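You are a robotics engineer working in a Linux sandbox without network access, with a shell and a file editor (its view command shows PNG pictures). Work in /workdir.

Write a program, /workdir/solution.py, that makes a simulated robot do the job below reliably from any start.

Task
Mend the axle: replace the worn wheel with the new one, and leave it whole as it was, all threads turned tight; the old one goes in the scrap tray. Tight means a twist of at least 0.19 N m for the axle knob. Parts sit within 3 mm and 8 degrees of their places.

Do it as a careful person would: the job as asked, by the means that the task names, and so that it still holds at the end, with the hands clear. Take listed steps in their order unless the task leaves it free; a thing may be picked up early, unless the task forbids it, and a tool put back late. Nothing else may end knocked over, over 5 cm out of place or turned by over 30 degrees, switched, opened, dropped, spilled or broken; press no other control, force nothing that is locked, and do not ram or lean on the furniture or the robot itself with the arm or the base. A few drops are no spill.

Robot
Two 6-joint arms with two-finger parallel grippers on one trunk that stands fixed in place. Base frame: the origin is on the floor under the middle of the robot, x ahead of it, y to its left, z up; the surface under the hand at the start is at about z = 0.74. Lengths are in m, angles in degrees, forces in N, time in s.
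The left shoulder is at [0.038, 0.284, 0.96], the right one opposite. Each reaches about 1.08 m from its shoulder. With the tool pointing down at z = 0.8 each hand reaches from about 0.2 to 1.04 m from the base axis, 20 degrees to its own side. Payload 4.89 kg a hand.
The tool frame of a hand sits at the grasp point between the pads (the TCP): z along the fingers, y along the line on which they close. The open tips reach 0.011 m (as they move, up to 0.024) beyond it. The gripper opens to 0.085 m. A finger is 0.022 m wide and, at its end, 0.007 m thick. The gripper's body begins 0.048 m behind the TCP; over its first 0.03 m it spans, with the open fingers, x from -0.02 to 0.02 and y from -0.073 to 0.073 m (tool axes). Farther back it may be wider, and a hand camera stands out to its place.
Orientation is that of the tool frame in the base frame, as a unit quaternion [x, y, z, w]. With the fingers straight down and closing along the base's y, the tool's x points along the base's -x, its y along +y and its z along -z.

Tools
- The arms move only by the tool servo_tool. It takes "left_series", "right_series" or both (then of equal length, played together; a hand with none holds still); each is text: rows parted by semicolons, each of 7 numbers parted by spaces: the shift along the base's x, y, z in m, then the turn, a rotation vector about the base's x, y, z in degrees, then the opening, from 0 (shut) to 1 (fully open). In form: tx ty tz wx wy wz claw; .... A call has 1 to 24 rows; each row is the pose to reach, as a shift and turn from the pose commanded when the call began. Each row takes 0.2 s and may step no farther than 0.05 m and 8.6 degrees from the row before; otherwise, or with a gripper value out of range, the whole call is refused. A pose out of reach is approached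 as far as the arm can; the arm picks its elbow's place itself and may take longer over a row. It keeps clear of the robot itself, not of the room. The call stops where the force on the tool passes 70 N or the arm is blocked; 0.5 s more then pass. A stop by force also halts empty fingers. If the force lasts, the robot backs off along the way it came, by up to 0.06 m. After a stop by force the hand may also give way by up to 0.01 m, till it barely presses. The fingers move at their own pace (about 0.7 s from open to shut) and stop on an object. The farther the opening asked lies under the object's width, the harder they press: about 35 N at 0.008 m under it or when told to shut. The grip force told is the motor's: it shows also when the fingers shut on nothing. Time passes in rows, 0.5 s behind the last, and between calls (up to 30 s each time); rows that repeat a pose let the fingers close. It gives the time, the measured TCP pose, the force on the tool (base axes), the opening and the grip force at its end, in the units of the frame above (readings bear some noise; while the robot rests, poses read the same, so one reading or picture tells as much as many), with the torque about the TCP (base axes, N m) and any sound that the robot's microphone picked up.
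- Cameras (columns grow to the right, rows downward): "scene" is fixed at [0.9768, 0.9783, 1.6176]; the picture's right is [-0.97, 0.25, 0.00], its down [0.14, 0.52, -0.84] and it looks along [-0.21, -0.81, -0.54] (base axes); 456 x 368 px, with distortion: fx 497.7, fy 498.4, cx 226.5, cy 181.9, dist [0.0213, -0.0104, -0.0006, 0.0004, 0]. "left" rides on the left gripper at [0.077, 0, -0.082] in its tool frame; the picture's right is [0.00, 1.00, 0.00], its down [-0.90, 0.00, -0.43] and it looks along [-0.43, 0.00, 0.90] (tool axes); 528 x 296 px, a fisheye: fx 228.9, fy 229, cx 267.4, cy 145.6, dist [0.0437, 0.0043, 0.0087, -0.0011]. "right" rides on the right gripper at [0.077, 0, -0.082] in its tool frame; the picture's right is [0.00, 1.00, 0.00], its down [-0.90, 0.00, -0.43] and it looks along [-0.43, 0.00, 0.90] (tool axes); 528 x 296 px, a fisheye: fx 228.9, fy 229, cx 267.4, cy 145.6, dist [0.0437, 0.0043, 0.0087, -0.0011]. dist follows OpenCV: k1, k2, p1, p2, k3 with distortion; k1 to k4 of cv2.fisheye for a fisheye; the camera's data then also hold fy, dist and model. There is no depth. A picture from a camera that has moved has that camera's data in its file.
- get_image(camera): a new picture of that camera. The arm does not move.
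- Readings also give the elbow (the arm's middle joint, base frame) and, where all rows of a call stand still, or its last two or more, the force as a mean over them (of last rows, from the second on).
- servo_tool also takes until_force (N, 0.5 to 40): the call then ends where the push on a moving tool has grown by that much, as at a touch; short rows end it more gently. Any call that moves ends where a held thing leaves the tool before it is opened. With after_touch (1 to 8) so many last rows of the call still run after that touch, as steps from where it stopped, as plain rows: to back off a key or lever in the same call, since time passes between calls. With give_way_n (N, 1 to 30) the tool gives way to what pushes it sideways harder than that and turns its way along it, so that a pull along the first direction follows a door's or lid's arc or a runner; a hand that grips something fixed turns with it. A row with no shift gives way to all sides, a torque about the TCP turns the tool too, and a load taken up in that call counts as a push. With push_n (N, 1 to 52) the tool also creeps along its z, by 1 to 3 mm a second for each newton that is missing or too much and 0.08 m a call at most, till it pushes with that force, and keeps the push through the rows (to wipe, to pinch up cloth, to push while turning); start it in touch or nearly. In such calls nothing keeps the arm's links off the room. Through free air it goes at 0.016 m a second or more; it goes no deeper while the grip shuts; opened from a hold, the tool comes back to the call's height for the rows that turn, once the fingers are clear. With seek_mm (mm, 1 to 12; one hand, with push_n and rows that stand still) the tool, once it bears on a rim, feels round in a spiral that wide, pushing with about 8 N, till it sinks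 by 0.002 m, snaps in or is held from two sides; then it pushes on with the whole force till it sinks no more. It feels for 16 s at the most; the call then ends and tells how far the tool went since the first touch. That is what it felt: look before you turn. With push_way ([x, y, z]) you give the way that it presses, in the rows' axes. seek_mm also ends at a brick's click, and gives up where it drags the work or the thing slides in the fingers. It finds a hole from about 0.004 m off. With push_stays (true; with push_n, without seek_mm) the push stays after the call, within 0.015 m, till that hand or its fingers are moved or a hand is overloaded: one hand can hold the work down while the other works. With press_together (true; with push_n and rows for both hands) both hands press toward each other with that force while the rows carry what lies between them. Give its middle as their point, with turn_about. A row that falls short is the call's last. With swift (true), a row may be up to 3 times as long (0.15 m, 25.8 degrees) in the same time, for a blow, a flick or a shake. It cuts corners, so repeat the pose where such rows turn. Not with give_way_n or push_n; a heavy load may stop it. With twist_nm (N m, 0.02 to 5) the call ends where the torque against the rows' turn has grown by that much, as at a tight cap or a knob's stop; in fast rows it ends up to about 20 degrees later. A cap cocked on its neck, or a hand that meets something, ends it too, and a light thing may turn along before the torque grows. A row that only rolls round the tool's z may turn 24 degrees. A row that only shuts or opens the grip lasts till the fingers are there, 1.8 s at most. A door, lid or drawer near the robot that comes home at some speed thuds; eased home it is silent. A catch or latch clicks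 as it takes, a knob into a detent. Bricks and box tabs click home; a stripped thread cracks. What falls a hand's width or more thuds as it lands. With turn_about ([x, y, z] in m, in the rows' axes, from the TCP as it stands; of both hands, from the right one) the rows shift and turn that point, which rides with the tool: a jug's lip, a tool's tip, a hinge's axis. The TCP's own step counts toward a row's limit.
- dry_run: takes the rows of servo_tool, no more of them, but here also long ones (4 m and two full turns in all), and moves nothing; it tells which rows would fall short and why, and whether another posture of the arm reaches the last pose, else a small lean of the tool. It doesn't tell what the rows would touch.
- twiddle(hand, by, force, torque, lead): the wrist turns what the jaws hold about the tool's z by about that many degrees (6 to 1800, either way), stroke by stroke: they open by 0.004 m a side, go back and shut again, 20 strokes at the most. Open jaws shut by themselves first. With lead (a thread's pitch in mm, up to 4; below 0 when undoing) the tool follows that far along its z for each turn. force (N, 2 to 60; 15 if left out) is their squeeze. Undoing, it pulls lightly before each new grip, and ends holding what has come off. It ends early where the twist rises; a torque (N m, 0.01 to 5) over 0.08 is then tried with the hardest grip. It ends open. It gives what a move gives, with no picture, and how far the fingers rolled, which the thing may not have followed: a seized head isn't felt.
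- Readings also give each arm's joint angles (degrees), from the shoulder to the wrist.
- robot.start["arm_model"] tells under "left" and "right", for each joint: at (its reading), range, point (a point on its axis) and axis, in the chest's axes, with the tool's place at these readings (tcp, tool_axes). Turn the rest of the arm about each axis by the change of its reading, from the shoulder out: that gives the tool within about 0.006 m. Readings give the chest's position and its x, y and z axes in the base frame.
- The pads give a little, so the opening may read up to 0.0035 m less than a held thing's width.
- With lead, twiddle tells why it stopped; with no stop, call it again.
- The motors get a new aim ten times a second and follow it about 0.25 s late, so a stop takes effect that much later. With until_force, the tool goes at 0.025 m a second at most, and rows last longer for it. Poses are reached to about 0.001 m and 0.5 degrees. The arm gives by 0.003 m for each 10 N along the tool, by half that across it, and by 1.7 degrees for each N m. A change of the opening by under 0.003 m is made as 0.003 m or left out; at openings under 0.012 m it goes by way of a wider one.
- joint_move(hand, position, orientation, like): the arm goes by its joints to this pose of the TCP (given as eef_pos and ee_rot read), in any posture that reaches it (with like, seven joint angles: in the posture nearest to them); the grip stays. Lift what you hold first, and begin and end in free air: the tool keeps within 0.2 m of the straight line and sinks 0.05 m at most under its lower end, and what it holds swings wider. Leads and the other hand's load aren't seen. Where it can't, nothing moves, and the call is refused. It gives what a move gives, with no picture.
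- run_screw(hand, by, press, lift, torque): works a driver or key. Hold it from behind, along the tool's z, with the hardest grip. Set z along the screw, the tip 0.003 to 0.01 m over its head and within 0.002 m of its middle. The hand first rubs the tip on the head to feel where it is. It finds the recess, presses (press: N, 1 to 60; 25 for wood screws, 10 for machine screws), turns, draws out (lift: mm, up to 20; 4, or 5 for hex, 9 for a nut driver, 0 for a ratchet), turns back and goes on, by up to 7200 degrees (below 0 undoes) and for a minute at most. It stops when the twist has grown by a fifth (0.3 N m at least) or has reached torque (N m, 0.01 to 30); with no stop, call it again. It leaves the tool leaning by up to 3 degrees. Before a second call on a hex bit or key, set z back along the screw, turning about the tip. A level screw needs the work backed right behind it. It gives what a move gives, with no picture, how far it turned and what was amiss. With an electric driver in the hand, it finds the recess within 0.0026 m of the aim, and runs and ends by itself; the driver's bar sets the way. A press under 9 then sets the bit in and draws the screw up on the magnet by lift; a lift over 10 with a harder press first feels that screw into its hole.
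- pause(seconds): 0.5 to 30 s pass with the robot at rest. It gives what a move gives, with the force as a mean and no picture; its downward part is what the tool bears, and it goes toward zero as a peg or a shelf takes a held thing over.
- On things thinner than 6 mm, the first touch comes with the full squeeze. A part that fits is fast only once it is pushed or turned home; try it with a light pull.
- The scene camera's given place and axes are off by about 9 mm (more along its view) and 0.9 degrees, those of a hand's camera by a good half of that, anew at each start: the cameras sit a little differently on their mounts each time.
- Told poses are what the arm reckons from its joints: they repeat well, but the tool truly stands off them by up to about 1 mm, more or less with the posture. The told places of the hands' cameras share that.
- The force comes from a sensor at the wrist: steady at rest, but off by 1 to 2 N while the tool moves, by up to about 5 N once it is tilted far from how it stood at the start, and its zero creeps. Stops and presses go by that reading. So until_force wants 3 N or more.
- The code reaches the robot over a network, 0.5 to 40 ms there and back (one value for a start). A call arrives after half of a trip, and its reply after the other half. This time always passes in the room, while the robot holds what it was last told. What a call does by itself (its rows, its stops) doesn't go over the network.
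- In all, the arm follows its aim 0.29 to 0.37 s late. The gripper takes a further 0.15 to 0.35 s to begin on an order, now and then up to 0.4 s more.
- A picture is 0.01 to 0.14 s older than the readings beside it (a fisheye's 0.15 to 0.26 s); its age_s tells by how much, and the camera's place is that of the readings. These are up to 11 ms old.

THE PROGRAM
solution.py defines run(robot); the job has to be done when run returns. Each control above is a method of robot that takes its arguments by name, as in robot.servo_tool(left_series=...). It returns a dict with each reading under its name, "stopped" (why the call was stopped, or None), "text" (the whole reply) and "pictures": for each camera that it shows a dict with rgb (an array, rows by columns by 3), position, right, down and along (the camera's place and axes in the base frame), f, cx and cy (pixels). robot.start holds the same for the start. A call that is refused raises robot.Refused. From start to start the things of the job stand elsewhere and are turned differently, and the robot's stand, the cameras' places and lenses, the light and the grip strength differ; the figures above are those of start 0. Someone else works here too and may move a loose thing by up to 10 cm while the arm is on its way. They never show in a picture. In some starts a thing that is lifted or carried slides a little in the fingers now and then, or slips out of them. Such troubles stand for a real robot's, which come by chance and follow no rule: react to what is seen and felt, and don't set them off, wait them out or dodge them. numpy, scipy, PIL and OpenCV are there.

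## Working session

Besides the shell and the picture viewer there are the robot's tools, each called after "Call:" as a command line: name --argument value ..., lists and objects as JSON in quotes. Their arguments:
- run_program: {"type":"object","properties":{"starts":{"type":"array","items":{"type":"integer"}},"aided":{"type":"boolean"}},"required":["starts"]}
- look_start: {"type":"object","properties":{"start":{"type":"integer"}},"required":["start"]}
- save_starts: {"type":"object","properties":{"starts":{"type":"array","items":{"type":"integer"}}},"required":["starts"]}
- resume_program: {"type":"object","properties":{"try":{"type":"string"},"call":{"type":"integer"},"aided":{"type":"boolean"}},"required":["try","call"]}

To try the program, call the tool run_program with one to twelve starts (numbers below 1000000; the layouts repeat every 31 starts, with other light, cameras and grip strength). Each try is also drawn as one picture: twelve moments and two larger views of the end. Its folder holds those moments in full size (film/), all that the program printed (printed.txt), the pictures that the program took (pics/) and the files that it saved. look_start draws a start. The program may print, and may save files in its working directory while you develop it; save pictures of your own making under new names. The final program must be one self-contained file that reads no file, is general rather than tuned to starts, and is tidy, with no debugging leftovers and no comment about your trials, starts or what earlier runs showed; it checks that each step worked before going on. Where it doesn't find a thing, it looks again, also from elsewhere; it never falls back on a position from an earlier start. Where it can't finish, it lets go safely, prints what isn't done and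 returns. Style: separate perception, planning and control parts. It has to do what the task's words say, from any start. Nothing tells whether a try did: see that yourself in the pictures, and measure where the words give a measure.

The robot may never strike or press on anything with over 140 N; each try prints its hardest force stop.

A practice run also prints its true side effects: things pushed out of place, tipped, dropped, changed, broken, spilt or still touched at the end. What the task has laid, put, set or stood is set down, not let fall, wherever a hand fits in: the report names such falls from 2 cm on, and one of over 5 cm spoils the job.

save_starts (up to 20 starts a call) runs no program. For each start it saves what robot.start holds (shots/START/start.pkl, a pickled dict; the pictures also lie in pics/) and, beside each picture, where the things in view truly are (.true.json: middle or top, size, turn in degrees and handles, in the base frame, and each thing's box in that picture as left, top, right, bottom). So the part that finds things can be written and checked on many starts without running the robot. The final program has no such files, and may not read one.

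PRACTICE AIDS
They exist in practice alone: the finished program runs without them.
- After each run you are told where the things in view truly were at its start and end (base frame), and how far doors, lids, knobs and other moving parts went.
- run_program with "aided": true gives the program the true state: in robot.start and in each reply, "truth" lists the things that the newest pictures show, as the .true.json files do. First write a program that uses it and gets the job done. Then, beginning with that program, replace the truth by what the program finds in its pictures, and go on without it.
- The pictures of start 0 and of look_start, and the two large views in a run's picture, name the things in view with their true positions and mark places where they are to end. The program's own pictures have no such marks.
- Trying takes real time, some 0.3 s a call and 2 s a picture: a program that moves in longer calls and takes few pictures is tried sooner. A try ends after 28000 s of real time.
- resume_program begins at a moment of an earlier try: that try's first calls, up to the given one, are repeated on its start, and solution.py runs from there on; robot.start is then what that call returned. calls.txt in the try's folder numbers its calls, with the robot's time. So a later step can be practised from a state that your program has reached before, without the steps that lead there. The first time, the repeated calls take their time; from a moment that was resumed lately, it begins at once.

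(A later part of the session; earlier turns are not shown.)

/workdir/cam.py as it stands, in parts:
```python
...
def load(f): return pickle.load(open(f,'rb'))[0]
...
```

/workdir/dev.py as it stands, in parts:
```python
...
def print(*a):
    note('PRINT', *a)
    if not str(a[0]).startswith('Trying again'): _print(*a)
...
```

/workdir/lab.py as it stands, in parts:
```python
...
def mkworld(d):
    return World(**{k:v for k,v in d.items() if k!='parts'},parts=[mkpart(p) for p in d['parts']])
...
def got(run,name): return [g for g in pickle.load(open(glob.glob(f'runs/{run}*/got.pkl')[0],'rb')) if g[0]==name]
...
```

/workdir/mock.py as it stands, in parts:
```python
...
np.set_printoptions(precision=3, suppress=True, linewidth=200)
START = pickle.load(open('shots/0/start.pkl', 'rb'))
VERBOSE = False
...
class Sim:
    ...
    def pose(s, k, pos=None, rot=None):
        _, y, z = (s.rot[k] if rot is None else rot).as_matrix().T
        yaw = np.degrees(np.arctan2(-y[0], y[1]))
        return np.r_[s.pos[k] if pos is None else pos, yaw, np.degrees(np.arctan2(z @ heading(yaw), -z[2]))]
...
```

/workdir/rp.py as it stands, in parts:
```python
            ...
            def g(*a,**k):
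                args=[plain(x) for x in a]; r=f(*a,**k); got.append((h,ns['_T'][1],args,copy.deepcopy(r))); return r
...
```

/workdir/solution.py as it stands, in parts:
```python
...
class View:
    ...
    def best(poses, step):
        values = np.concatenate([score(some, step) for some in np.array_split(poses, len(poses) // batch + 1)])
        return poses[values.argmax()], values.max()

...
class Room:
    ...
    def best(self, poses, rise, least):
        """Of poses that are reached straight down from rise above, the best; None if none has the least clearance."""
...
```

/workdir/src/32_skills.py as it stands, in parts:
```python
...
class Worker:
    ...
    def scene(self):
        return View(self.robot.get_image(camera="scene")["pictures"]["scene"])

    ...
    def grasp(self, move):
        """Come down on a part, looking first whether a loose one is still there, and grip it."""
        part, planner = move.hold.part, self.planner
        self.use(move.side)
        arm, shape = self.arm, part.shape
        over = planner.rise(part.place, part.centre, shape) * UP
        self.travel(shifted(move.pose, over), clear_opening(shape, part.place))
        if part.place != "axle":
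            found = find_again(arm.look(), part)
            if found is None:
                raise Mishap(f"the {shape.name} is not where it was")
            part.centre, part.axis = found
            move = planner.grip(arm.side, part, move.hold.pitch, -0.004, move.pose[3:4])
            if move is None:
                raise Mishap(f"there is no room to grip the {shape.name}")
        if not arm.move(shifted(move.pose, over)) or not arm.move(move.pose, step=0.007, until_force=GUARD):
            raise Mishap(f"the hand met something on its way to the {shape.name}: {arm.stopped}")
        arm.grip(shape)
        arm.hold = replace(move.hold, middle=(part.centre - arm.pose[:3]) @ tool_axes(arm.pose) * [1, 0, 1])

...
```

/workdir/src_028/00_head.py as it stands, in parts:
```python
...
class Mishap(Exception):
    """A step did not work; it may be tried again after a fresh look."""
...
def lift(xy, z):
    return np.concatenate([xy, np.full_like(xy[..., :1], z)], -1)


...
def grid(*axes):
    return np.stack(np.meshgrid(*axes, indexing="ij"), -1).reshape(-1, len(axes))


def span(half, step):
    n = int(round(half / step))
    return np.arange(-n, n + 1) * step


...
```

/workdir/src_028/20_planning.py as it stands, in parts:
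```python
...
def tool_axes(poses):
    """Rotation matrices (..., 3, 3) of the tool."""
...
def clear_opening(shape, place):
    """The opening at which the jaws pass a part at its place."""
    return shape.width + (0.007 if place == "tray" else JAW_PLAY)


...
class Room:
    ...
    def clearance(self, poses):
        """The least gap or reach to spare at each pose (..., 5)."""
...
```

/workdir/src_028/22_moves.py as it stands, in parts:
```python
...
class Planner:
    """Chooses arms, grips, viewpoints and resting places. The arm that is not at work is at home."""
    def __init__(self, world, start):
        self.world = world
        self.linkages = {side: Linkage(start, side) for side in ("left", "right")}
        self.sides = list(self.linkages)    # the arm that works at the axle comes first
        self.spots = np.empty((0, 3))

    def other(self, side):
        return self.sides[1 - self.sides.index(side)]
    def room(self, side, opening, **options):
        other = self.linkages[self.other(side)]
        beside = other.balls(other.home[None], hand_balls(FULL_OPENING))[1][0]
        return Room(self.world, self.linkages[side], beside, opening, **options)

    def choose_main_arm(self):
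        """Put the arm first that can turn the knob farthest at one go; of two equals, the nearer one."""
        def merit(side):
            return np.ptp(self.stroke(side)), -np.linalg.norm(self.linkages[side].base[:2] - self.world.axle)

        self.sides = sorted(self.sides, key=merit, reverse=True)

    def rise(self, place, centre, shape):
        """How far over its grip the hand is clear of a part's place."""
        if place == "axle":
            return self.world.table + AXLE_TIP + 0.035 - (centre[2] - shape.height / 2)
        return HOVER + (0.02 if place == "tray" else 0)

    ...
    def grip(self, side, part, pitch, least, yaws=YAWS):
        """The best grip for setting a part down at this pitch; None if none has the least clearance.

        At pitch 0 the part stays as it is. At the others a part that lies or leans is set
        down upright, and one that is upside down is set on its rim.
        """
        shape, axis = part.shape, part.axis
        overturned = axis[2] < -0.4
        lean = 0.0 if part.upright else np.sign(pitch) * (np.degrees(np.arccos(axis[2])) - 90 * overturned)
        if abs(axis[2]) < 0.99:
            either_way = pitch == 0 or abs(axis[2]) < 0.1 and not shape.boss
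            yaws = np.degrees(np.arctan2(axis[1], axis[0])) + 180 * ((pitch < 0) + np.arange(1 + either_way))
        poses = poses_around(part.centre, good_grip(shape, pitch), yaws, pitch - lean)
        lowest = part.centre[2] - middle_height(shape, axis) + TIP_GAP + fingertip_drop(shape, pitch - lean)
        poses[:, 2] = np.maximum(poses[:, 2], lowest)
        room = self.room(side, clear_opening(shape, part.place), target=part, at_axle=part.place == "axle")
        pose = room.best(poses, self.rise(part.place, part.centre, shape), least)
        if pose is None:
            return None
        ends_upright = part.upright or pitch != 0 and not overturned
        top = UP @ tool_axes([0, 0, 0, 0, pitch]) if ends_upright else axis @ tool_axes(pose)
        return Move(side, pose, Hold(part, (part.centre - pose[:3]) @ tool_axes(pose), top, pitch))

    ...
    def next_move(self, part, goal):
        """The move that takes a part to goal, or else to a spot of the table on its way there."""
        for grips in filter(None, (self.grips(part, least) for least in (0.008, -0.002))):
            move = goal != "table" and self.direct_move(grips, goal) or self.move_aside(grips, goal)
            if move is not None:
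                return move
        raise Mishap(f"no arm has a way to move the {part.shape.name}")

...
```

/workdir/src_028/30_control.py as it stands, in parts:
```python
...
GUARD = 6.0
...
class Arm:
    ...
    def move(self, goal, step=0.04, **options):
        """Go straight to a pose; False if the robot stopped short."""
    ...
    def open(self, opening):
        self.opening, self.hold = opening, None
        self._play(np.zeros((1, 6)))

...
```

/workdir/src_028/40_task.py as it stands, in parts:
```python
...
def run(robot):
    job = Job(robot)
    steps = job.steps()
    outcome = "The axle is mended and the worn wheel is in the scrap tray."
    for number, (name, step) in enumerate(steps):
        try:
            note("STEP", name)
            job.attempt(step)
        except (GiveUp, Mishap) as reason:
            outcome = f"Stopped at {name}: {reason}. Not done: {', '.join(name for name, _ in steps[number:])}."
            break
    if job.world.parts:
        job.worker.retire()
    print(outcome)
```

Call:
run_program --starts '[127,132,136,137,150]' --aided true

```text
start 127: the program ran to its end; ended at 766 s after 380 calls; force stops 0; side effects: none; picture: runs/030_start127/film.png
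truly, at the start (base frame, m): wheel middle [0.8, 0.1, 0.789], turned -90.0 degrees; wheel middle [0.682, 0.001, 0.749], turned -159.0 degrees; long spacer middle [0.8, 0.1, 0.844], turned -90.0 degrees; wheel middle [0.8, 0.1, 0.867], turned -90.0 degrees; wheel middle [0.8, 0.1, 0.899], turned -90.0 degrees; axle knob middle [0.8, 0.1, 0.918], turned -90.0 degrees; worn wheel middle [0.8, 0.1, 0.821], turned -90.0 degrees; scrap tray top [0.852, -0.075, 0.744], turned -114.0 degrees
truly, at the end (base frame, m): wheel middle [0.8, 0.1, 0.789], turned -90.0 degrees; wheel middle [0.801, 0.1, 0.821], turned -159.0 degrees; long spacer middle [0.801, 0.1, 0.844], turned 97.0 degrees; wheel middle [0.8, 0.1, 0.867], turned -91.0 degrees; short spacer middle [0.8, 0.1, 0.883], turned -68.0 degrees; wheel middle [0.8, 0.1, 0.899], turned -92.0 degrees; axle knob middle [0.8, 0.1, 0.918], turned -14.0 degrees; worn wheel middle [0.867, -0.08, 0.753], turned -98.0 degrees; scrap tray top [0.854, -0.076, 0.744], turned -113.0 degrees
The axle is mended and the worn wheel is in the scrap tray.
real 928 s, sim 766 s, calls 380

start 132: the program ran to its end; ended at 591 s after 317 calls; force stops 0; side effects: none; picture: runs/030_start132/film.png
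truly, at the start (base frame, m): wheel middle [0.85, -0.1, 0.789], turned 90.0 degrees; wheel middle [0.882, 0.063, 0.749], turned 114.0 degrees; long spacer middle [0.85, -0.1, 0.844], turned 90.0 degrees; wheel middle [0.85, -0.1, 0.867], turned 90.0 degrees; wheel middle [0.85, -0.1, 0.899], turned 90.0 degrees; axle knob middle [0.85, -0.1, 0.918], turned 90.0 degrees; worn wheel middle [0.85, -0.1, 0.821], turned 90.0 degrees; scrap tray top [0.839, 0.214, 0.744], turned 77.0 degrees; axle leaflet middle [0.602, -0.096, 0.873], turned 87.0 degrees; scrap tray middle [0.839, 0.214, 0.755], turned 77.0 degrees
truly, at the end (base frame, m): wheel middle [0.849, -0.1, 0.789], turned 91.0 degrees; short spacer middle [0.85, -0.1, 0.805], turned 90.0 degrees; wheel middle [0.85, -0.101, 0.821], turned 160.0 degrees; long spacer middle [0.725, 0.015, 0.75], turned -111.0 degrees; wheel middle [0.674, -0.4, 0.749], turned 75.0 degrees; short spacer middle [0.875, -0.25, 0.747], turned 67.0 degrees; wheel middle [0.775, -0.351, 0.749], turned 68.0 degrees; axle knob middle [0.774, -0.25, 0.748], turned 177.0 degrees; worn wheel middle [0.852, 0.211, 0.753], turned 142.0 degrees; scrap tray top [0.839, 0.214, 0.744], turned 77.0 degrees
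Stopped at putting the axle together: the long spacer could not be put in its place. Not done: putting the axle together, tightening the knob, checking the tray.
real 761 s, sim 591 s, calls 317

start 136: the program ran to its end; ended at 946 s after 482 calls; force stops 0; side effects: none; picture: runs/030_start136/film.png
truly, at the start (base frame, m): wheel middle [0.65, 0.15, 0.789], turned -90.0 degrees; wheel middle [0.556, 0.146, 0.749], turned 76.0 degrees; long spacer middle [0.65, 0.15, 0.844], turned -90.0 degrees; wheel middle [0.65, 0.15, 0.867], turned -90.0 degrees; wheel middle [0.65, 0.15, 0.899], turned -90.0 degrees; axle knob middle [0.65, 0.15, 0.918], turned -90.0 degrees; worn wheel middle [0.65, 0.15, 0.821], turned -90.0 degrees; scrap tray top [0.561, -0.084, 0.744], turned -9.0 degrees; scrap tray middle [0.561, -0.084, 0.755], turned -9.0 degrees
truly, at the end (base frame, m): wheel middle [0.65, 0.15, 0.789], turned -90.0 degrees; short spacer middle [0.65, 0.15, 0.805], turned -90.0 degrees; wheel middle [0.65, 0.15, 0.821], turned 75.0 degrees; long spacer middle [0.65, 0.151, 0.844], turned -88.0 degrees; wheel middle [0.65, 0.149, 0.867], turned -144.0 degrees; short spacer middle [0.699, 0.159, 0.747], turned -110.0 degrees; wheel middle [0.593, 0.232, 0.749], turned -92.0 degrees; axle knob middle [0.75, 0.275, 0.748], turned 0.0 degrees; worn wheel middle [0.56, -0.097, 0.753], turned -136.0 degrees; scrap tray top [0.561, -0.084, 0.744], turned -9.0 degrees
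Stopped at putting the axle together: the short spacer could not be put in its place. Not done: putting the axle together, tightening the knob, checking the tray.
real 1142 s, sim 946 s, calls 482

start 137: the program ran to its end; ended at 792 s after 390 calls; force stops 0; side effects: none; picture: runs/030_start137/film.png
truly, at the start (base frame, m): wheel middle [0.75, 0.05, 0.789], turned -90.0 degrees; wheel middle [0.638, 0.0, 0.749], turned -59.0 degrees; long spacer middle [0.75, 0.05, 0.844], turned -90.0 degrees; wheel middle [0.75, 0.05, 0.867], turned -90.0 degrees; wheel middle [0.75, 0.05, 0.899], turned -90.0 degrees; axle knob middle [0.75, 0.05, 0.918], turned -90.0 degrees; worn wheel middle [0.75, 0.05, 0.821], turned -90.0 degrees; scrap tray top [0.803, -0.13, 0.744], turned -2.0 degrees
truly, at the end (base frame, m): wheel middle [0.75, 0.05, 0.789], turned -90.0 degrees; wheel middle [0.75, 0.05, 0.821], turned -119.0 degrees; long spacer middle [0.75, 0.05, 0.844], turned -82.0 degrees; wheel middle [0.75, 0.05, 0.867], turned -102.0 degrees; short spacer middle [0.75, 0.05, 0.883], turned 145.0 degrees; wheel middle [0.75, 0.049, 0.899], turned -90.0 degrees; axle knob middle [0.75, 0.05, 0.918], turned -5.0 degrees; worn wheel middle [0.804, -0.142, 0.753], turned -128.0 degrees; scrap tray top [0.803, -0.13, 0.744], turned -2.0 degrees
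The axle is mended and the worn wheel is in the scrap tray.
real 1068 s, sim 792 s, calls 390

start 150: the program ran to its end; ended at 776 s after 404 calls; force stops 0; side effects: none; picture: runs/030_start150/film.png
truly, at the start (base frame, m): wheel middle [0.65, 0.15, 0.789], turned -90.0 degrees; wheel middle [0.539, 0.067, 0.749], turned 10.0 degrees; wheel middle [0.65, 0.15, 0.867], turned -90.0 degrees; wheel middle [0.65, 0.15, 0.899], turned -90.0 degrees; axle knob middle [0.65, 0.15, 0.918], turned -90.0 degrees; worn wheel middle [0.65, 0.15, 0.821], turned -90.0 degrees; scrap tray top [0.455, -0.107, 0.744], turned -106.0 degrees; scrap tray middle [0.455, -0.107, 0.755], turned -106.0 degrees
truly, at the end (base frame, m): wheel middle [0.65, 0.15, 0.789], turned -90.0 degrees; wheel middle [0.65, 0.15, 0.821], turned 18.0 degrees; long spacer middle [0.65, 0.15, 0.844], turned -83.0 degrees; wheel middle [0.649, 0.15, 0.867], turned -114.0 degrees; short spacer middle [0.65, 0.15, 0.883], turned 142.0 degrees; wheel middle [0.65, 0.149, 0.899], turned -91.0 degrees; axle knob middle [0.65, 0.15, 0.918], turned -8.0 degrees; worn wheel middle [0.468, -0.11, 0.753], turned -90.0 degrees; scrap tray top [0.455, -0.107, 0.744], turned -106.0 degrees
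The axle is mended and the worn wheel is in the scrap tray.
real 999 s, sim 776 s, calls 404
```

```bash
cd /workdir && for s in 127 132 136 137 150; do echo == $s; grep -E "DROP|PRINT" runs/030_start$s/notes.txt | cut -c12-130 | uniq -c | head -8; done; echo; awk '/DROP long/{f=1} f' runs/030_start132/notes.txt | grep -E "identify|move long" | head -3| cut -c1-170; grep things runs/030_start132/notes.txt; tail -42 runs/030_start136/notes.txt | head -12 | cut -c1-170
```

```text
== 127
      1 DROP short spacer [0.8001 0.2627 0.8123]
      1 PRINT Trying again: the arm stopped on its way: the held thing left the tool
      1 DROP long spacer [0.7149 0.1435 0.9054]
      1 PRINT Trying again: the arm stopped on its way: the held thing left the tool
      1 PRINT The axle is mended and the worn wheel is in the scrap tray.
== 132
      1 DROP long spacer [0.9232 -0.1293 0.9007]
      1 PRINT Trying again: the arm stopped on its way: the held thing left the tool
      1 DROP long spacer [0.768 0.1286 0.8142]
      1 PRINT Trying again: the arm stopped on its way: the held thing left the tool
      9 PRINT Trying again: no arm has a way to move the long spacer
      1 PRINT Stopped at putting the axle together: the long spacer could not be put in its place. Not done: putting the axle t
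== 136
      1 DROP wheel [0.5927 0.221 0.8959]
      1 PRINT Trying again: the arm stopped on its way: the held thing left the tool
      1 DROP short spacer [0.6998 0.1592 0.9438]
      1 PRINT Trying again: the arm stopped on its way: the held thing left the tool
      2 PRINT Trying again: the hand met something on its way to the short spacer: stopped in row 7 (left hand): the force on t
      4 PRINT Trying again: the hand met something on its way to the short spacer: stopped in row 8 (left hand): the force on t
      3 PRINT Trying again: the hand met something on its way to the short spacer: stopped in row 7 (left hand): the force on t
      1 PRINT Trying again: the hand met something on its way to the short spacer: stopped in row 8 (left hand): the force on t
== 137
      1 DROP short spacer [0.6406 0.0502 0.8866]
      1 PRINT Trying again: the arm stopped on its way: the held thing left the tool
      1 DROP wheel [0.6711 0.05 0.9352]
      1 PRINT Trying again: the arm stopped on its way: the held thing left the tool
      1 PRINT The axle is mended and the worn wheel is in the scrap tray.
== 150
      1 DROP short spacer [0.6272 0.0091 0.8125]
      1 PRINT Trying again: the arm stopped on its way: the held thing left the tool
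      1 DROP wheel [0.6707 0.272 0.8421]
      1 PRINT Trying again: the arm stopped on its way: the held thing left the tool
      1 PRINT Trying again: the jaws read 40 mm where the wheel should be
      1 PRINT The axle is mended and the worn wheel is in the scrap tray.

 178   363 identify long spacer [0.8708 0.021 0.7515] [0.7171 0.6969 0] 0.8209 0.8141
 212   443 move long spacer left [0.8708 0.021 0.767 44.18 0] 0 table [0.6991 0.2004 0.7408]
 233   476 identify long spacer [0.725 0.0152 0.7515] [-0.9302 0.367 0] 0.7527 0.6791
  49    82 things [0.6031 -0.0956 86.5] [0.84 0.216 78] [0.8491 -0.0996 0] (-4.577, 3.507, -5.913, -6.557)
 336   646 inspect short spacer [0.6998 0.1591 0.7466] [0.6991 0.1586 0.7466] 0.9573
 342   658 identify short spacer [0.6991 0.1585 0.7466] [0 0 1] 0.9576 0.9569
 342   658 move short spacer left [0.7069 0.1596 0.7677 -172.5 35] 35 axle None
 347   671 confirm short spacer [0.6991 0.1583 0.7466] [0.0154 -0.2259 0] 0.9115
 349   674 PRINT Trying again: the hand met something on its way to the short spacer: stopped in row 8 (left hand): the force on the tool changed by as much as was ask
 354   686 stray [0.6996 0.1592 0.7466]
 357   690 inspect short spacer [0.6996 0.1592 0.7466] [0.6992 0.1588 0.7466] 0.9614
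 363   701 identify short spacer [0.6992 0.1587 0.7466] [0 0 1] 0.9608 0.96
 363   701 move short spacer left [0.707 0.1598 0.7677 -172.5 35] 35 axle None
 368   713 confirm short spacer [0.6984 0.1581 0.7466] [-0.832 -0.5774 0] 0.8957
 370   717 PRINT Trying again: the hand met something on its way to the short spacer: stopped in row 8 (left hand): the force on the tool changed by as much as was ask
 375   729 stray [0.6997 0.1594 0.7466]
```

```bash
cd /workdir && python3 - <<'E'
p='src/22_moves.py'; s=open(p).read()
s=s.replace('''        self.spots = np.empty((0, 3))

''','''        self.spots = np.empty((0, 3))       # of the table, where a part may be set down
        self.blocked = []                   # poses of grips on the way to which the hand met something

''',1)
s=s.replace('''        self.sides = list(self.linkages)    # the arm''','''        self.sides = list(self.linkages)    # the arm''')
s=s.replace('''        poses[:, 2] = np.maximum(poses[:, 2], lowest)
''','''        poses[:, 2] = np.maximum(poses[:, 2], lowest)
        for blocked in self.blocked:
            turned = np.linalg.norm(tool_axes(poses) - tool_axes(blocked), axis=(1, 2)) > 0.5
            poses = poses[turned | (np.linalg.norm(poses[:, :3] - blocked[:3], axis=1) > 0.012)]
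''',1)
s=s.replace("for least in (0.008, -0.002))):","for least in (0.008, 0.004, 0.001, -0.002))):")
open(p,'w').write(s)
p='src/32_skills.py'; s=open(p).read()
s=s.replace('''step=0.007, until_force=GUARD):
            raise Mishap(f"the hand met something on its way to the {shape.name}''','''step=0.007, until_force=GUARD):
            planner.blocked.append(move.pose)
            raise Mishap(f"the hand met something on its way to the {shape.name}''',1)
open(p,'w').write(s)
E
cat > t_blk.py <<'E'
from lab import *
st=pickle.load(open('shots/0/start.pkl','rb'))
h,call,args,res=[g for g in pickle.load(open('runs/030_start136/got.pkl','rb')) if g[0]=='identify'][-1]
w=mkworld(args[3]); part=[p for p in w.parts if p.place=='lost'][0]; part.place='table'; part.centre,part.axis=res
P=Planner(w,st); P.choose_main_arm(); P.spots=lift(w.axle+grid(span(.3,.025),span(.3,.025)),w.table)
for k in range(8):
    t=time.time()
    try: m=P.next_move(part,'axle')
    except Mishap as e: print(e); break
    print(m.side,m.pose,m.place,'%.1fs'%(time.time()-t),P.room(m.side,clear_opening(part.shape,'table'),target=part).clearance(m.pose[None])); P.blocked.append(m.pose)
E
python3 rp.py 030_start136; python3 t_blk.py
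```

```text
030_start136 152
left [   0.7069    0.1595    0.7677 -172.5      35.    ] axle 0.3s [-0.0008]
left [  0.7069   0.1585   0.7677   0.     -35.    ] table 0.5s [-0.0001]
no arm has a way to move the short spacer
```

```bash
cd /workdir && python3 - <<'E'
p='src/22_moves.py'; s=open(p).read()
s=s.replace('''        pose = room.best(poses, self.rise(part.place, part.centre, shape), least)
''','''        pose = room.best(poses, self.rise(part.place, part.centre, shape), least) if len(poses) else None
''',1)
s=s.replace('''        self.spots = np.empty((0, 3))       # of''','''        self.spots = np.empty((0, 3))       # of''')
open(p,'w').write(s)
p='src/40_task.py'; s=open(p).read()
s=s.replace("except (GiveUp, Mishap) as reason:","except Exception as reason:     # whatever ends the job, the hands still have to let go safely")
open(p,'w').write(s)
E
sed -n '/^class Planner/,/def other/p' src/22_moves.py; (timeout 500 python3 mock.py 24 64 2 > v/m0.txt 2>&1 &); timeout 500 python3 mock.py 25 64 2 > v/m1.txt 2>&1; sleep 15; cat v/m0.txt v/m1.txt | grep -c ' ok '; cat v/m0.txt v/m1.txt | grep -v ' ok ' | cut -c1-330; ./build.sh final; wc -l solution.py; cp solution.py final_v3.py
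```

```text
class Planner:
    """Chooses arms, grips, viewpoints and resting places. The arm that is not at work is at home."""

    def __init__(self, world, start):
        self.world = world
        self.linkages = {side: Linkage(start, side) for side in ("left", "right")}
        self.sides = list(self.linkages)    # the arm that works at the axle comes first
        self.spots = np.empty((0, 3))       # of the table, where a part may be set down
        self.blocked = []                   # poses of grips on the way to which the hand met something

    def other(self, side):
40
undefined: set()
long 670 121 or any(cylinder_distance(centre, p.centre, p.axis, p.shape.r
1915 lines
1914 solution.py
```

Call:
run_program --starts '[220,222,223,225,227,228,229,230,243,244,249,250]'

```text
start 220: the program ran to its end; ended at 762 s after 365 calls; force stops 0; side effects: none; picture: runs/031_start220/film.png
truly, at the start (base frame, m): wheel middle [0.8, 0.1, 0.789], turned -90.0 degrees; wheel middle [0.682, 0.001, 0.749], turned -159.0 degrees; long spacer middle [0.8, 0.1, 0.844], turned -90.0 degrees; wheel middle [0.8, 0.1, 0.867], turned -90.0 degrees; wheel middle [0.8, 0.1, 0.899], turned -90.0 degrees; axle knob middle [0.8, 0.1, 0.918], turned -90.0 degrees; worn wheel middle [0.8, 0.1, 0.821], turned -90.0 degrees; scrap tray top [0.852, -0.074, 0.744], turned -114.0 degrees
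truly, at the end (base frame, m): wheel middle [0.8, 0.1, 0.789], turned -90.0 degrees; wheel middle [0.801, 0.1, 0.821], turned -159.0 degrees; long spacer middle [0.801, 0.1, 0.844], turned -82.0 degrees; wheel middle [0.8, 0.1, 0.867], turned -87.0 degrees; short spacer middle [0.801, 0.1, 0.883], turned -82.0 degrees; wheel middle [0.8, 0.1, 0.899], turned -92.0 degrees; axle knob middle [0.8, 0.1, 0.918], turned -15.0 degrees; worn wheel middle [0.843, -0.071, 0.753], turned -98.0 degrees; scrap tray top [0.852, -0.074, 0.744], turned -114.0 degrees
The axle is mended and the worn wheel is in the scrap tray.

start 222: the program ran to its end; ended at 690 s after 359 calls; force stops 0; side effects: none; picture: runs/031_start222/film.png
truly, at the start (base frame, m): wheel middle [0.6, 0.2, 0.789], turned -90.0 degrees; short spacer middle [0.6, 0.2, 0.805], turned -90.0 degrees; wheel middle [0.476, 0.061, 0.749], turned 3.0 degrees; long spacer middle [0.6, 0.2, 0.844], turned -90.0 degrees; wheel middle [0.6, 0.2, 0.867], turned -90.0 degrees; short spacer middle [0.6, 0.2, 0.883], turned -90.0 degrees; wheel middle [0.6, 0.2, 0.899], turned -90.0 degrees; axle knob middle [0.6, 0.2, 0.918], turned -90.0 degrees; worn wheel middle [0.6, 0.2, 0.821], turned -90.0 degrees; scrap tray top [0.623, -0.121, 0.744], turned -72.0 degrees; scrap tray middle [0.623, -0.121, 0.755], turned -72.0 degrees
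truly, at the end (base frame, m): wheel middle [0.6, 0.2, 0.789], turned -90.0 degrees; short spacer middle [0.6, 0.2, 0.805], turned -90.0 degrees; wheel middle [0.601, 0.2, 0.821], turned 26.0 degrees; long spacer middle [0.6, 0.2, 0.844], turned -88.0 degrees; wheel middle [0.601, 0.2, 0.867], turned -75.0 degrees; short spacer middle [0.6, 0.2, 0.883], turned -89.0 degrees; wheel middle [0.601, 0.2, 0.899], turned -89.0 degrees; axle knob middle [0.6, 0.2, 0.918], turned -9.0 degrees; worn wheel middle [0.636, -0.117, 0.753], turned -67.0 degrees; scrap tray top [0.623, -0.121, 0.744], turned -72.0 degrees
The axle is mended and the worn wheel is in the scrap tray.

start 223: the program ran to its end; ended at 728 s after 365 calls; force stops 0; side effects: none; picture: runs/031_start223/film.png
truly, at the start (base frame, m): wheel middle [0.8, 0.1, 0.789], turned -90.0 degrees; short spacer middle [0.8, 0.1, 0.805], turned -90.0 degrees; wheel middle [0.895, 0.045, 0.749], turned -59.0 degrees; long spacer middle [0.8, 0.1, 0.844], turned -90.0 degrees; wheel middle [0.8, 0.1, 0.867], turned -90.0 degrees; short spacer middle [0.8, 0.1, 0.883], turned -90.0 degrees; wheel middle [0.8, 0.1, 0.899], turned -90.0 degrees; axle knob middle [0.8, 0.1, 0.918], turned -90.0 degrees; worn wheel middle [0.8, 0.1, 0.821], turned -90.0 degrees; scrap tray top [0.726, -0.111, 0.744], turned -91.0 degrees; scrap tray middle [0.726, -0.111, 0.755], turned -91.0 degrees
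truly, at the end (base frame, m): wheel middle [0.8, 0.1, 0.789], turned -90.0 degrees; short spacer middle [0.8, 0.1, 0.805], turned -90.0 degrees; wheel middle [0.8, 0.1, 0.821], turned 36.0 degrees; long spacer middle [0.8, 0.1, 0.844], turned -83.0 degrees; wheel middle [0.801, 0.1, 0.867], turned -90.0 degrees; short spacer middle [0.8, 0.1, 0.883], turned -81.0 degrees; wheel middle [0.8, 0.1, 0.899], turned -90.0 degrees; axle knob middle [0.8, 0.1, 0.918], turned 0.0 degrees; worn wheel middle [0.74, -0.112, 0.753], turned -75.0 degrees; scrap tray top [0.726, -0.111, 0.744], turned -91.0 degrees
The axle is mended and the worn wheel is in the scrap tray.

start 225: the program ran to its end; ended at 734 s after 366 calls; force stops 0; side effects: none; picture: runs/031_start225/film.png
truly, at the start (base frame, m): wheel middle [0.85, -0.1, 0.789], turned 90.0 degrees; wheel middle [0.882, 0.063, 0.749], turned 114.0 degrees; long spacer middle [0.85, -0.1, 0.844], turned 90.0 degrees; wheel middle [0.85, -0.1, 0.867], turned 90.0 degrees; wheel middle [0.85, -0.1, 0.899], turned 90.0 degrees; axle knob middle [0.85, -0.1, 0.918], turned 90.0 degrees; worn wheel middle [0.85, -0.1, 0.821], turned 90.0 degrees; scrap tray top [0.839, 0.214, 0.744], turned 77.0 degrees; axle leaflet middle [0.602, -0.096, 0.873], turned 87.0 degrees; scrap tray middle [0.839, 0.214, 0.755], turned 77.0 degrees
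truly, at the end (base frame, m): wheel middle [0.85, -0.1, 0.789], turned 90.0 degrees; wheel middle [0.85, -0.099, 0.821], turned 159.0 degrees; long spacer middle [0.85, -0.1, 0.844], turned 75.0 degrees; wheel middle [0.85, -0.1, 0.867], turned 90.0 degrees; short spacer middle [0.85, -0.1, 0.883], turned 81.0 degrees; wheel middle [0.85, -0.101, 0.899], turned 93.0 degrees; axle knob middle [0.85, -0.1, 0.918], turned 165.0 degrees; worn wheel middle [0.853, 0.211, 0.753], turned 143.0 degrees; scrap tray top [0.839, 0.214, 0.744], turned 77.0 degrees
The axle is mended and the worn wheel is in the scrap tray.

start 227: the program ran to its end; ended at 706 s after 358 calls; force stops 0; side effects: none; picture: runs/031_start227/film.png
truly, at the start (base frame, m): wheel middle [0.65, 0.15, 0.789], turned -90.0 degrees; wheel middle [0.48, -0.009, 0.749], turned -141.0 degrees; long spacer middle [0.65, 0.15, 0.844], turned -90.0 degrees; wheel middle [0.65, 0.15, 0.867], turned -90.0 degrees; wheel middle [0.65, 0.15, 0.899], turned -90.0 degrees; axle knob middle [0.65, 0.15, 0.918], turned -90.0 degrees; worn wheel middle [0.65, 0.15, 0.821], turned -90.0 degrees; scrap tray top [0.669, -0.124, 0.744], turned -98.0 degrees; scrap tray middle [0.669, -0.124, 0.755], turned -98.0 degrees
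truly, at the end (base frame, m): wheel middle [0.65, 0.15, 0.789], turned -90.0 degrees; wheel middle [0.65, 0.15, 0.821], turned -126.0 degrees; long spacer middle [0.65, 0.15, 0.844], turned -83.0 degrees; wheel middle [0.65, 0.15, 0.867], turned -91.0 degrees; short spacer middle [0.651, 0.15, 0.883], turned -83.0 degrees; wheel middle [0.65, 0.15, 0.899], turned -92.0 degrees; axle knob middle [0.65, 0.15, 0.918], turned -9.0 degrees; worn wheel middle [0.684, -0.125, 0.753], turned -82.0 degrees; scrap tray top [0.669, -0.124, 0.744], turned -98.0 degrees
The axle is mended and the worn wheel is in the scrap tray.

start 228: the program ran to its end; ended at 719 s after 360 calls; force stops 0; side effects: none; picture: runs/031_start228/film.png
truly, at the start (base frame, m): wheel middle [0.75, 0.15, 0.789], turned -90.0 degrees; wheel middle [0.705, -0.121, 0.749], turned 51.0 degrees; long spacer middle [0.75, 0.15, 0.844], turned -90.0 degrees; wheel middle [0.75, 0.15, 0.867], turned -90.0 degrees; wheel middle [0.75, 0.15, 0.899], turned -90.0 degrees; axle knob middle [0.75, 0.15, 0.918], turned -90.0 degrees; worn wheel middle [0.75, 0.15, 0.821], turned -90.0 degrees; scrap tray top [0.86, -0.183, 0.744], turned -80.0 degrees
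truly, at the end (base frame, m): wheel middle [0.75, 0.15, 0.789], turned -90.0 degrees; wheel middle [0.75, 0.15, 0.821], turned 74.0 degrees; long spacer middle [0.75, 0.15, 0.844], turned -74.0 degrees; wheel middle [0.75, 0.15, 0.867], turned -89.0 degrees; short spacer middle [0.75, 0.15, 0.883], turned -89.0 degrees; wheel middle [0.75, 0.15, 0.899], turned -89.0 degrees; axle knob middle [0.75, 0.15, 0.918], turned -8.0 degrees; worn wheel middle [0.861, -0.183, 0.753], turned -75.0 degrees; scrap tray top [0.86, -0.183, 0.744], turned -80.0 degrees
The axle is mended and the worn wheel is in the scrap tray.

start 229: the program ran to its end; ended at 746 s after 382 calls; force stops 0; side effects: none; picture: runs/031_start229/film.png
truly, at the start (base frame, m): wheel middle [0.65, 0.15, 0.789], turned -90.0 degrees; short spacer middle [0.65, 0.15, 0.805], turned -90.0 degrees; wheel middle [0.556, 0.146, 0.749], turned 76.0 degrees; long spacer middle [0.65, 0.15, 0.844], turned -90.0 degrees; wheel middle [0.65, 0.15, 0.867], turned -90.0 degrees; short spacer middle [0.65, 0.15, 0.883], turned -90.0 degrees; wheel middle [0.65, 0.15, 0.899], turned -90.0 degrees; axle knob middle [0.65, 0.15, 0.918], turned -90.0 degrees; worn wheel middle [0.65, 0.15, 0.821], turned -90.0 degrees; scrap tray top [0.561, -0.084, 0.744], turned -9.0 degrees; scrap tray middle [0.561, -0.084, 0.755], turned -9.0 degrees
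truly, at the end (base frame, m): wheel middle [0.65, 0.15, 0.789], turned -90.0 degrees; short spacer middle [0.65, 0.15, 0.805], turned -90.0 degrees; wheel middle [0.65, 0.151, 0.821], turned 76.0 degrees; long spacer middle [0.65, 0.15, 0.844], turned -83.0 degrees; wheel middle [0.65, 0.15, 0.867], turned -91.0 degrees; short spacer middle [0.651, 0.15, 0.883], turned -91.0 degrees; wheel middle [0.65, 0.15, 0.899], turned -91.0 degrees; axle knob middle [0.65, 0.15, 0.918], turned -13.0 degrees; worn wheel middle [0.56, -0.096, 0.753], turned -135.0 degrees; scrap tray top [0.561, -0.084, 0.744], turned -9.0 degrees
Trying again: the long spacer is not where it was
The axle is mended and the worn wheel is in the scrap tray.

start 230: the program ran to its end; ended at 726 s after 372 calls; force stops 0; side effects: none; picture: runs/031_start230/film.png
truly, at the start (base frame, m): wheel middle [0.75, 0.05, 0.789], turned -90.0 degrees; wheel middle [0.638, 0.0, 0.749], turned -59.0 degrees; long spacer middle [0.75, 0.05, 0.844], turned -90.0 degrees; wheel middle [0.75, 0.05, 0.867], turned -90.0 degrees; short spacer middle [0.75, 0.05, 0.883], turned -90.0 degrees; wheel middle [0.75, 0.05, 0.899], turned -90.0 degrees; axle knob middle [0.75, 0.05, 0.918], turned -90.0 degrees; worn wheel middle [0.75, 0.05, 0.821], turned -90.0 degrees; scrap tray top [0.803, -0.13, 0.744], turned -2.0 degrees; scrap tray middle [0.803, -0.13, 0.755], turned -2.0 degrees
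truly, at the end (base frame, m): wheel middle [0.75, 0.05, 0.789], turned -90.0 degrees; wheel middle [0.75, 0.05, 0.821], turned -68.0 degrees; long spacer middle [0.75, 0.05, 0.844], turned -85.0 degrees; wheel middle [0.75, 0.05, 0.867], turned -92.0 degrees; short spacer middle [0.75, 0.05, 0.883], turned -83.0 degrees; wheel middle [0.75, 0.05, 0.899], turned -94.0 degrees; axle knob middle [0.75, 0.05, 0.918], turned -3.0 degrees; worn wheel middle [0.803, -0.143, 0.753], turned -128.0 degrees; scrap tray top [0.803, -0.13, 0.744], turned -2.0 degrees
Trying again: the arm stopped on its way: stopped in row 1 (left hand): the held thing left the tool; the commanded pose is now the measured one
The axle is mended and the worn wheel is in the scrap tray.

start 243: the program ran to its end; ended at 687 s after 356 calls; force stops 0; side effects: none; picture: runs/031_start243/film.png
truly, at the start (base frame, m): wheel middle [0.65, 0.15, 0.789], turned -90.0 degrees; wheel middle [0.539, 0.067, 0.749], turned 10.0 degrees; long spacer middle [0.65, 0.15, 0.844], turned -90.0 degrees; wheel middle [0.65, 0.15, 0.867], turned -90.0 degrees; wheel middle [0.65, 0.15, 0.899], turned -90.0 degrees; axle knob middle [0.65, 0.15, 0.918], turned -90.0 degrees; worn wheel middle [0.65, 0.15, 0.821], turned -90.0 degrees; scrap tray top [0.455, -0.107, 0.744], turned -106.0 degrees; scrap tray middle [0.455, -0.107, 0.755], turned -106.0 degrees
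truly, at the end (base frame, m): wheel middle [0.65, 0.15, 0.789], turned -90.0 degrees; short spacer middle [0.65, 0.15, 0.805], turned -90.0 degrees; wheel middle [0.65, 0.15, 0.821], turned 9.0 degrees; long spacer middle [0.65, 0.15, 0.844], turned -82.0 degrees; wheel middle [0.65, 0.149, 0.867], turned -91.0 degrees; short spacer middle [0.65, 0.149, 0.883], turned -83.0 degrees; wheel middle [0.65, 0.149, 0.899], turned -92.0 degrees; axle knob middle [0.65, 0.15, 0.918], turned -10.0 degrees; worn wheel middle [0.467, -0.112, 0.753], turned -91.0 degrees; scrap tray top [0.455, -0.107, 0.744], turned -106.0 degrees
The axle is mended and the worn wheel is in the scrap tray.

start 244: the program ran to its end; ended at 593 s after 317 calls; force stops 0; side effects: none; picture: runs/031_start244/film.png
truly, at the start (base frame, m): wheel middle [0.7, 0.1, 0.789], turned -90.0 degrees; wheel middle [0.643, -0.026, 0.749], turned -138.0 degrees; long spacer middle [0.7, 0.1, 0.844], turned -90.0 degrees; wheel middle [0.7, 0.1, 0.867], turned -90.0 degrees; wheel middle [0.7, 0.1, 0.899], turned -90.0 degrees; axle knob middle [0.7, 0.1, 0.918], turned -90.0 degrees; worn wheel middle [0.7, 0.1, 0.821], turned -90.0 degrees; scrap tray top [0.638, -0.213, 0.744], turned -106.0 degrees; scrap tray middle [0.638, -0.213, 0.755], turned -106.0 degrees
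truly, at the end (base frame, m): wheel middle [0.7, 0.1, 0.789], turned -90.0 degrees; short spacer middle [0.7, 0.1, 0.805], turned -90.0 degrees; wheel middle [0.699, 0.1, 0.821], turned 168.0 degrees; long spacer middle [0.806, 0.261, 0.75], turned -135.0 degrees; wheel middle [0.526, -0.025, 0.749], turned -105.0 degrees; short spacer middle [0.699, 0.25, 0.747], turned -59.0 degrees; wheel middle [0.575, 0.175, 0.749], turned -91.0 degrees; axle knob middle [0.575, 0.075, 0.748], turned -17.0 degrees; worn wheel middle [0.651, -0.217, 0.753], turned -90.0 degrees; scrap tray top [0.638, -0.213, 0.744], turned -106.0 degrees
Trying again: the wheel did not come up: stopped in row 14 (left hand): the held thing left the tool; the commanded pose is now the measured one
Trying again: the arm stopped on its way: stopped in row 7 (left hand): the held thing left the tool; the commanded pose is now the measured one
Trying again: no arm has a way to move the long spacer
Trying again: no arm has a way to move the long spacer
Trying again: no arm has a way to move the long spacer
Trying again: no arm has a way to move the long spacer
Trying again: no arm has a way to move the long spacer
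Trying again: no arm has a way to move the long spacer
Trying again: no arm has a way to move the long spacer
Trying again: no arm has a way to move the long spacer
Trying again: no arm has a way to move the long spacer
Stopped at putting the axle together: the long spacer could not be put in its place. Not done: putting the axle together, tightening the knob, checking the tray.

start 249: the program ran to its end; ended at 781 s after 363 calls; force stops 0; side effects: none; picture: runs/031_start249/film.png
truly, at the start (base frame, m): wheel middle [0.85, -0.2, 0.789], turned 90.0 degrees; wheel middle [0.957, -0.005, 0.749], turned 70.0 degrees; long spacer middle [0.85, -0.2, 0.844], turned 90.0 degrees; wheel middle [0.85, -0.2, 0.867], turned 90.0 degrees; wheel middle [0.85, -0.2, 0.899], turned 90.0 degrees; axle knob middle [0.85, -0.2, 0.918], turned 90.0 degrees; worn wheel middle [0.85, -0.2, 0.821], turned 90.0 degrees; scrap tray top [0.842, 0.149, 0.744], turned 68.0 degrees; axle leaflet middle [0.553, -0.297, 0.873], turned 101.0 degrees
truly, at the end (base frame, m): wheel middle [0.85, -0.2, 0.789], turned 90.0 degrees; wheel middle [0.85, -0.2, 0.821], turned 55.0 degrees; long spacer middle [0.85, -0.2, 0.844], turned 99.0 degrees; wheel middle [0.85, -0.2, 0.867], turned 87.0 degrees; wheel middle [0.85, -0.2, 0.899], turned 89.0 degrees; axle knob middle [0.85, -0.2, 0.918], turned 178.0 degrees; worn wheel middle [0.855, 0.145, 0.753], turned 98.0 degrees; scrap tray top [0.842, 0.149, 0.744], turned 68.0 degrees; axle leaflet middle [0.553, -0.297, 0.873], turned 101.0 degrees
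The axle is mended and the worn wheel is in the scrap tray.

start 250: the program ran to its end; ended at 724 s after 365 calls; force stops 0; side effects: none; picture: runs/031_start250/film.png
truly, at the start (base frame, m): wheel middle [0.85, -0.05, 0.789], turned 90.0 degrees; wheel middle [0.987, 0.01, 0.749], turned -98.0 degrees; long spacer middle [0.85, -0.05, 0.844], turned 90.0 degrees; wheel middle [0.85, -0.05, 0.867], turned 90.0 degrees; wheel middle [0.85, -0.05, 0.899], turned 90.0 degrees; axle knob middle [0.85, -0.05, 0.918], turned 90.0 degrees; worn wheel middle [0.85, -0.05, 0.821], turned 90.0 degrees; scrap tray top [0.833, 0.244, 0.744], turned 121.0 degrees; axle leaflet middle [0.621, -0.016, 0.873], turned 89.0 degrees
truly, at the end (base frame, m): wheel middle [0.85, -0.05, 0.789], turned 90.0 degrees; short spacer middle [0.85, -0.05, 0.805], turned 90.0 degrees; wheel middle [0.85, -0.05, 0.821], turned -88.0 degrees; long spacer middle [0.85, -0.05, 0.844], turned 89.0 degrees; wheel middle [0.85, -0.05, 0.867], turned 85.0 degrees; short spacer middle [0.85, -0.049, 0.883], turned 82.0 degrees; wheel middle [0.85, -0.05, 0.899], turned 91.0 degrees; axle knob middle [0.85, -0.05, 0.918], turned 169.0 degrees; worn wheel middle [0.821, 0.237, 0.753], turned 15.0 degrees; scrap tray top [0.833, 0.244, 0.744], turned 121.0 degrees
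The axle is mended and the worn wheel is in the scrap tray.
```

View /workdir/v/a.png

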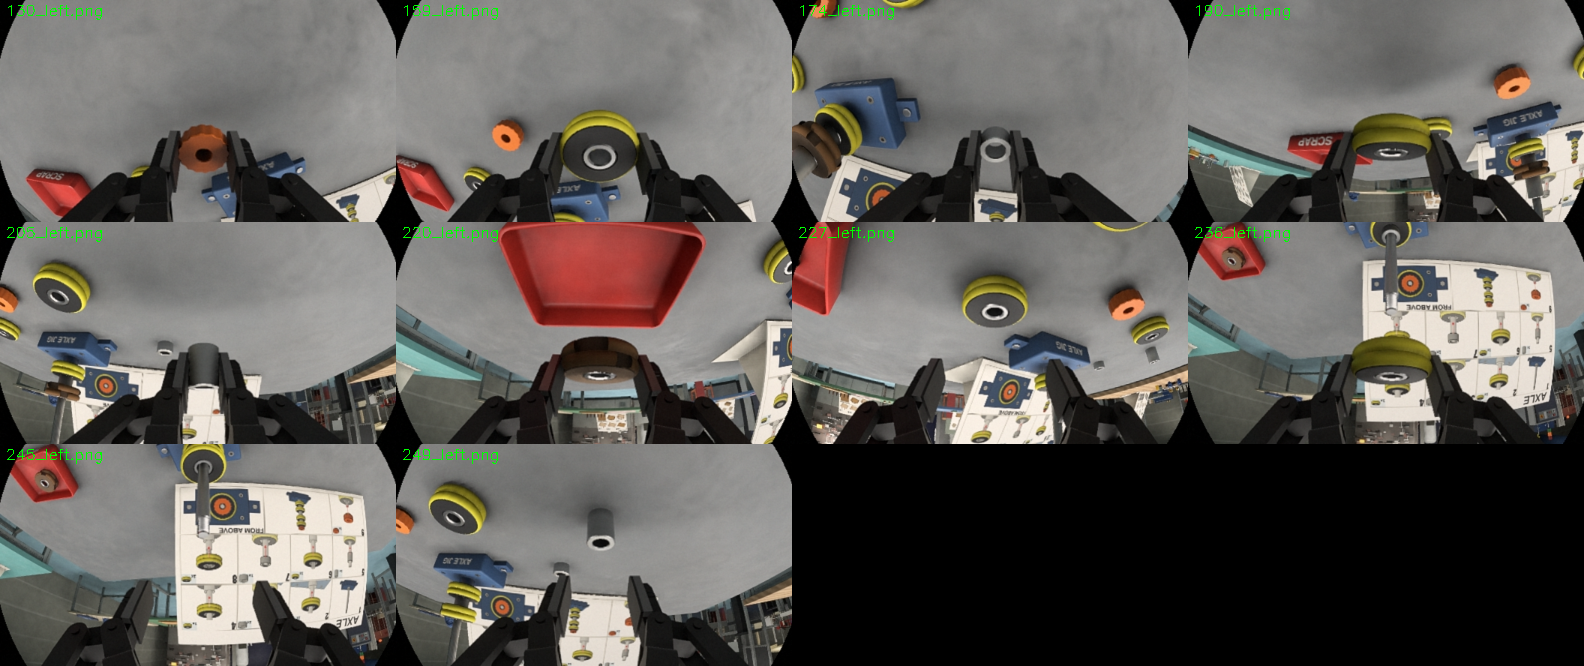

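```bash
cd /workdir; python3 - <<'E'
import cv2,numpy as np,glob
fs=[f for f in sorted(glob.glob('runs/031_start244/pics/*.png')) if 255<=int(f.split('/')[-1][:3])]
ims=[]
for f in fs[:4]:
    im=cv2.imread(f); cv2.putText(im,f.split('/')[-1],(5,15),0,.5,(0,255,0)); ims.append(im)
cv2.imwrite('v/a.png',np.vstack([np.hstack(ims[k:k+2]) for k in range(0,len(ims),2)]))
import json
for s in (27,):
    for t in json.load(open(glob.glob(f'shots/{s}/pics/*scene.true.json')[0])): 
        if 'leaf' in str(t): print(t)
import pickle; L=pickle.load(open('layouts.pkl','rb')); print(type(L), L[27])
E
```

```text
<class 'dict'> {'axle': [0.7, 0.1], 'leaflet': [0.911, 0.213, -103.0], 'tray': [0.638, -0.213, -106.0], 'wheel': [0.643, -0.026, 0.749]}
```

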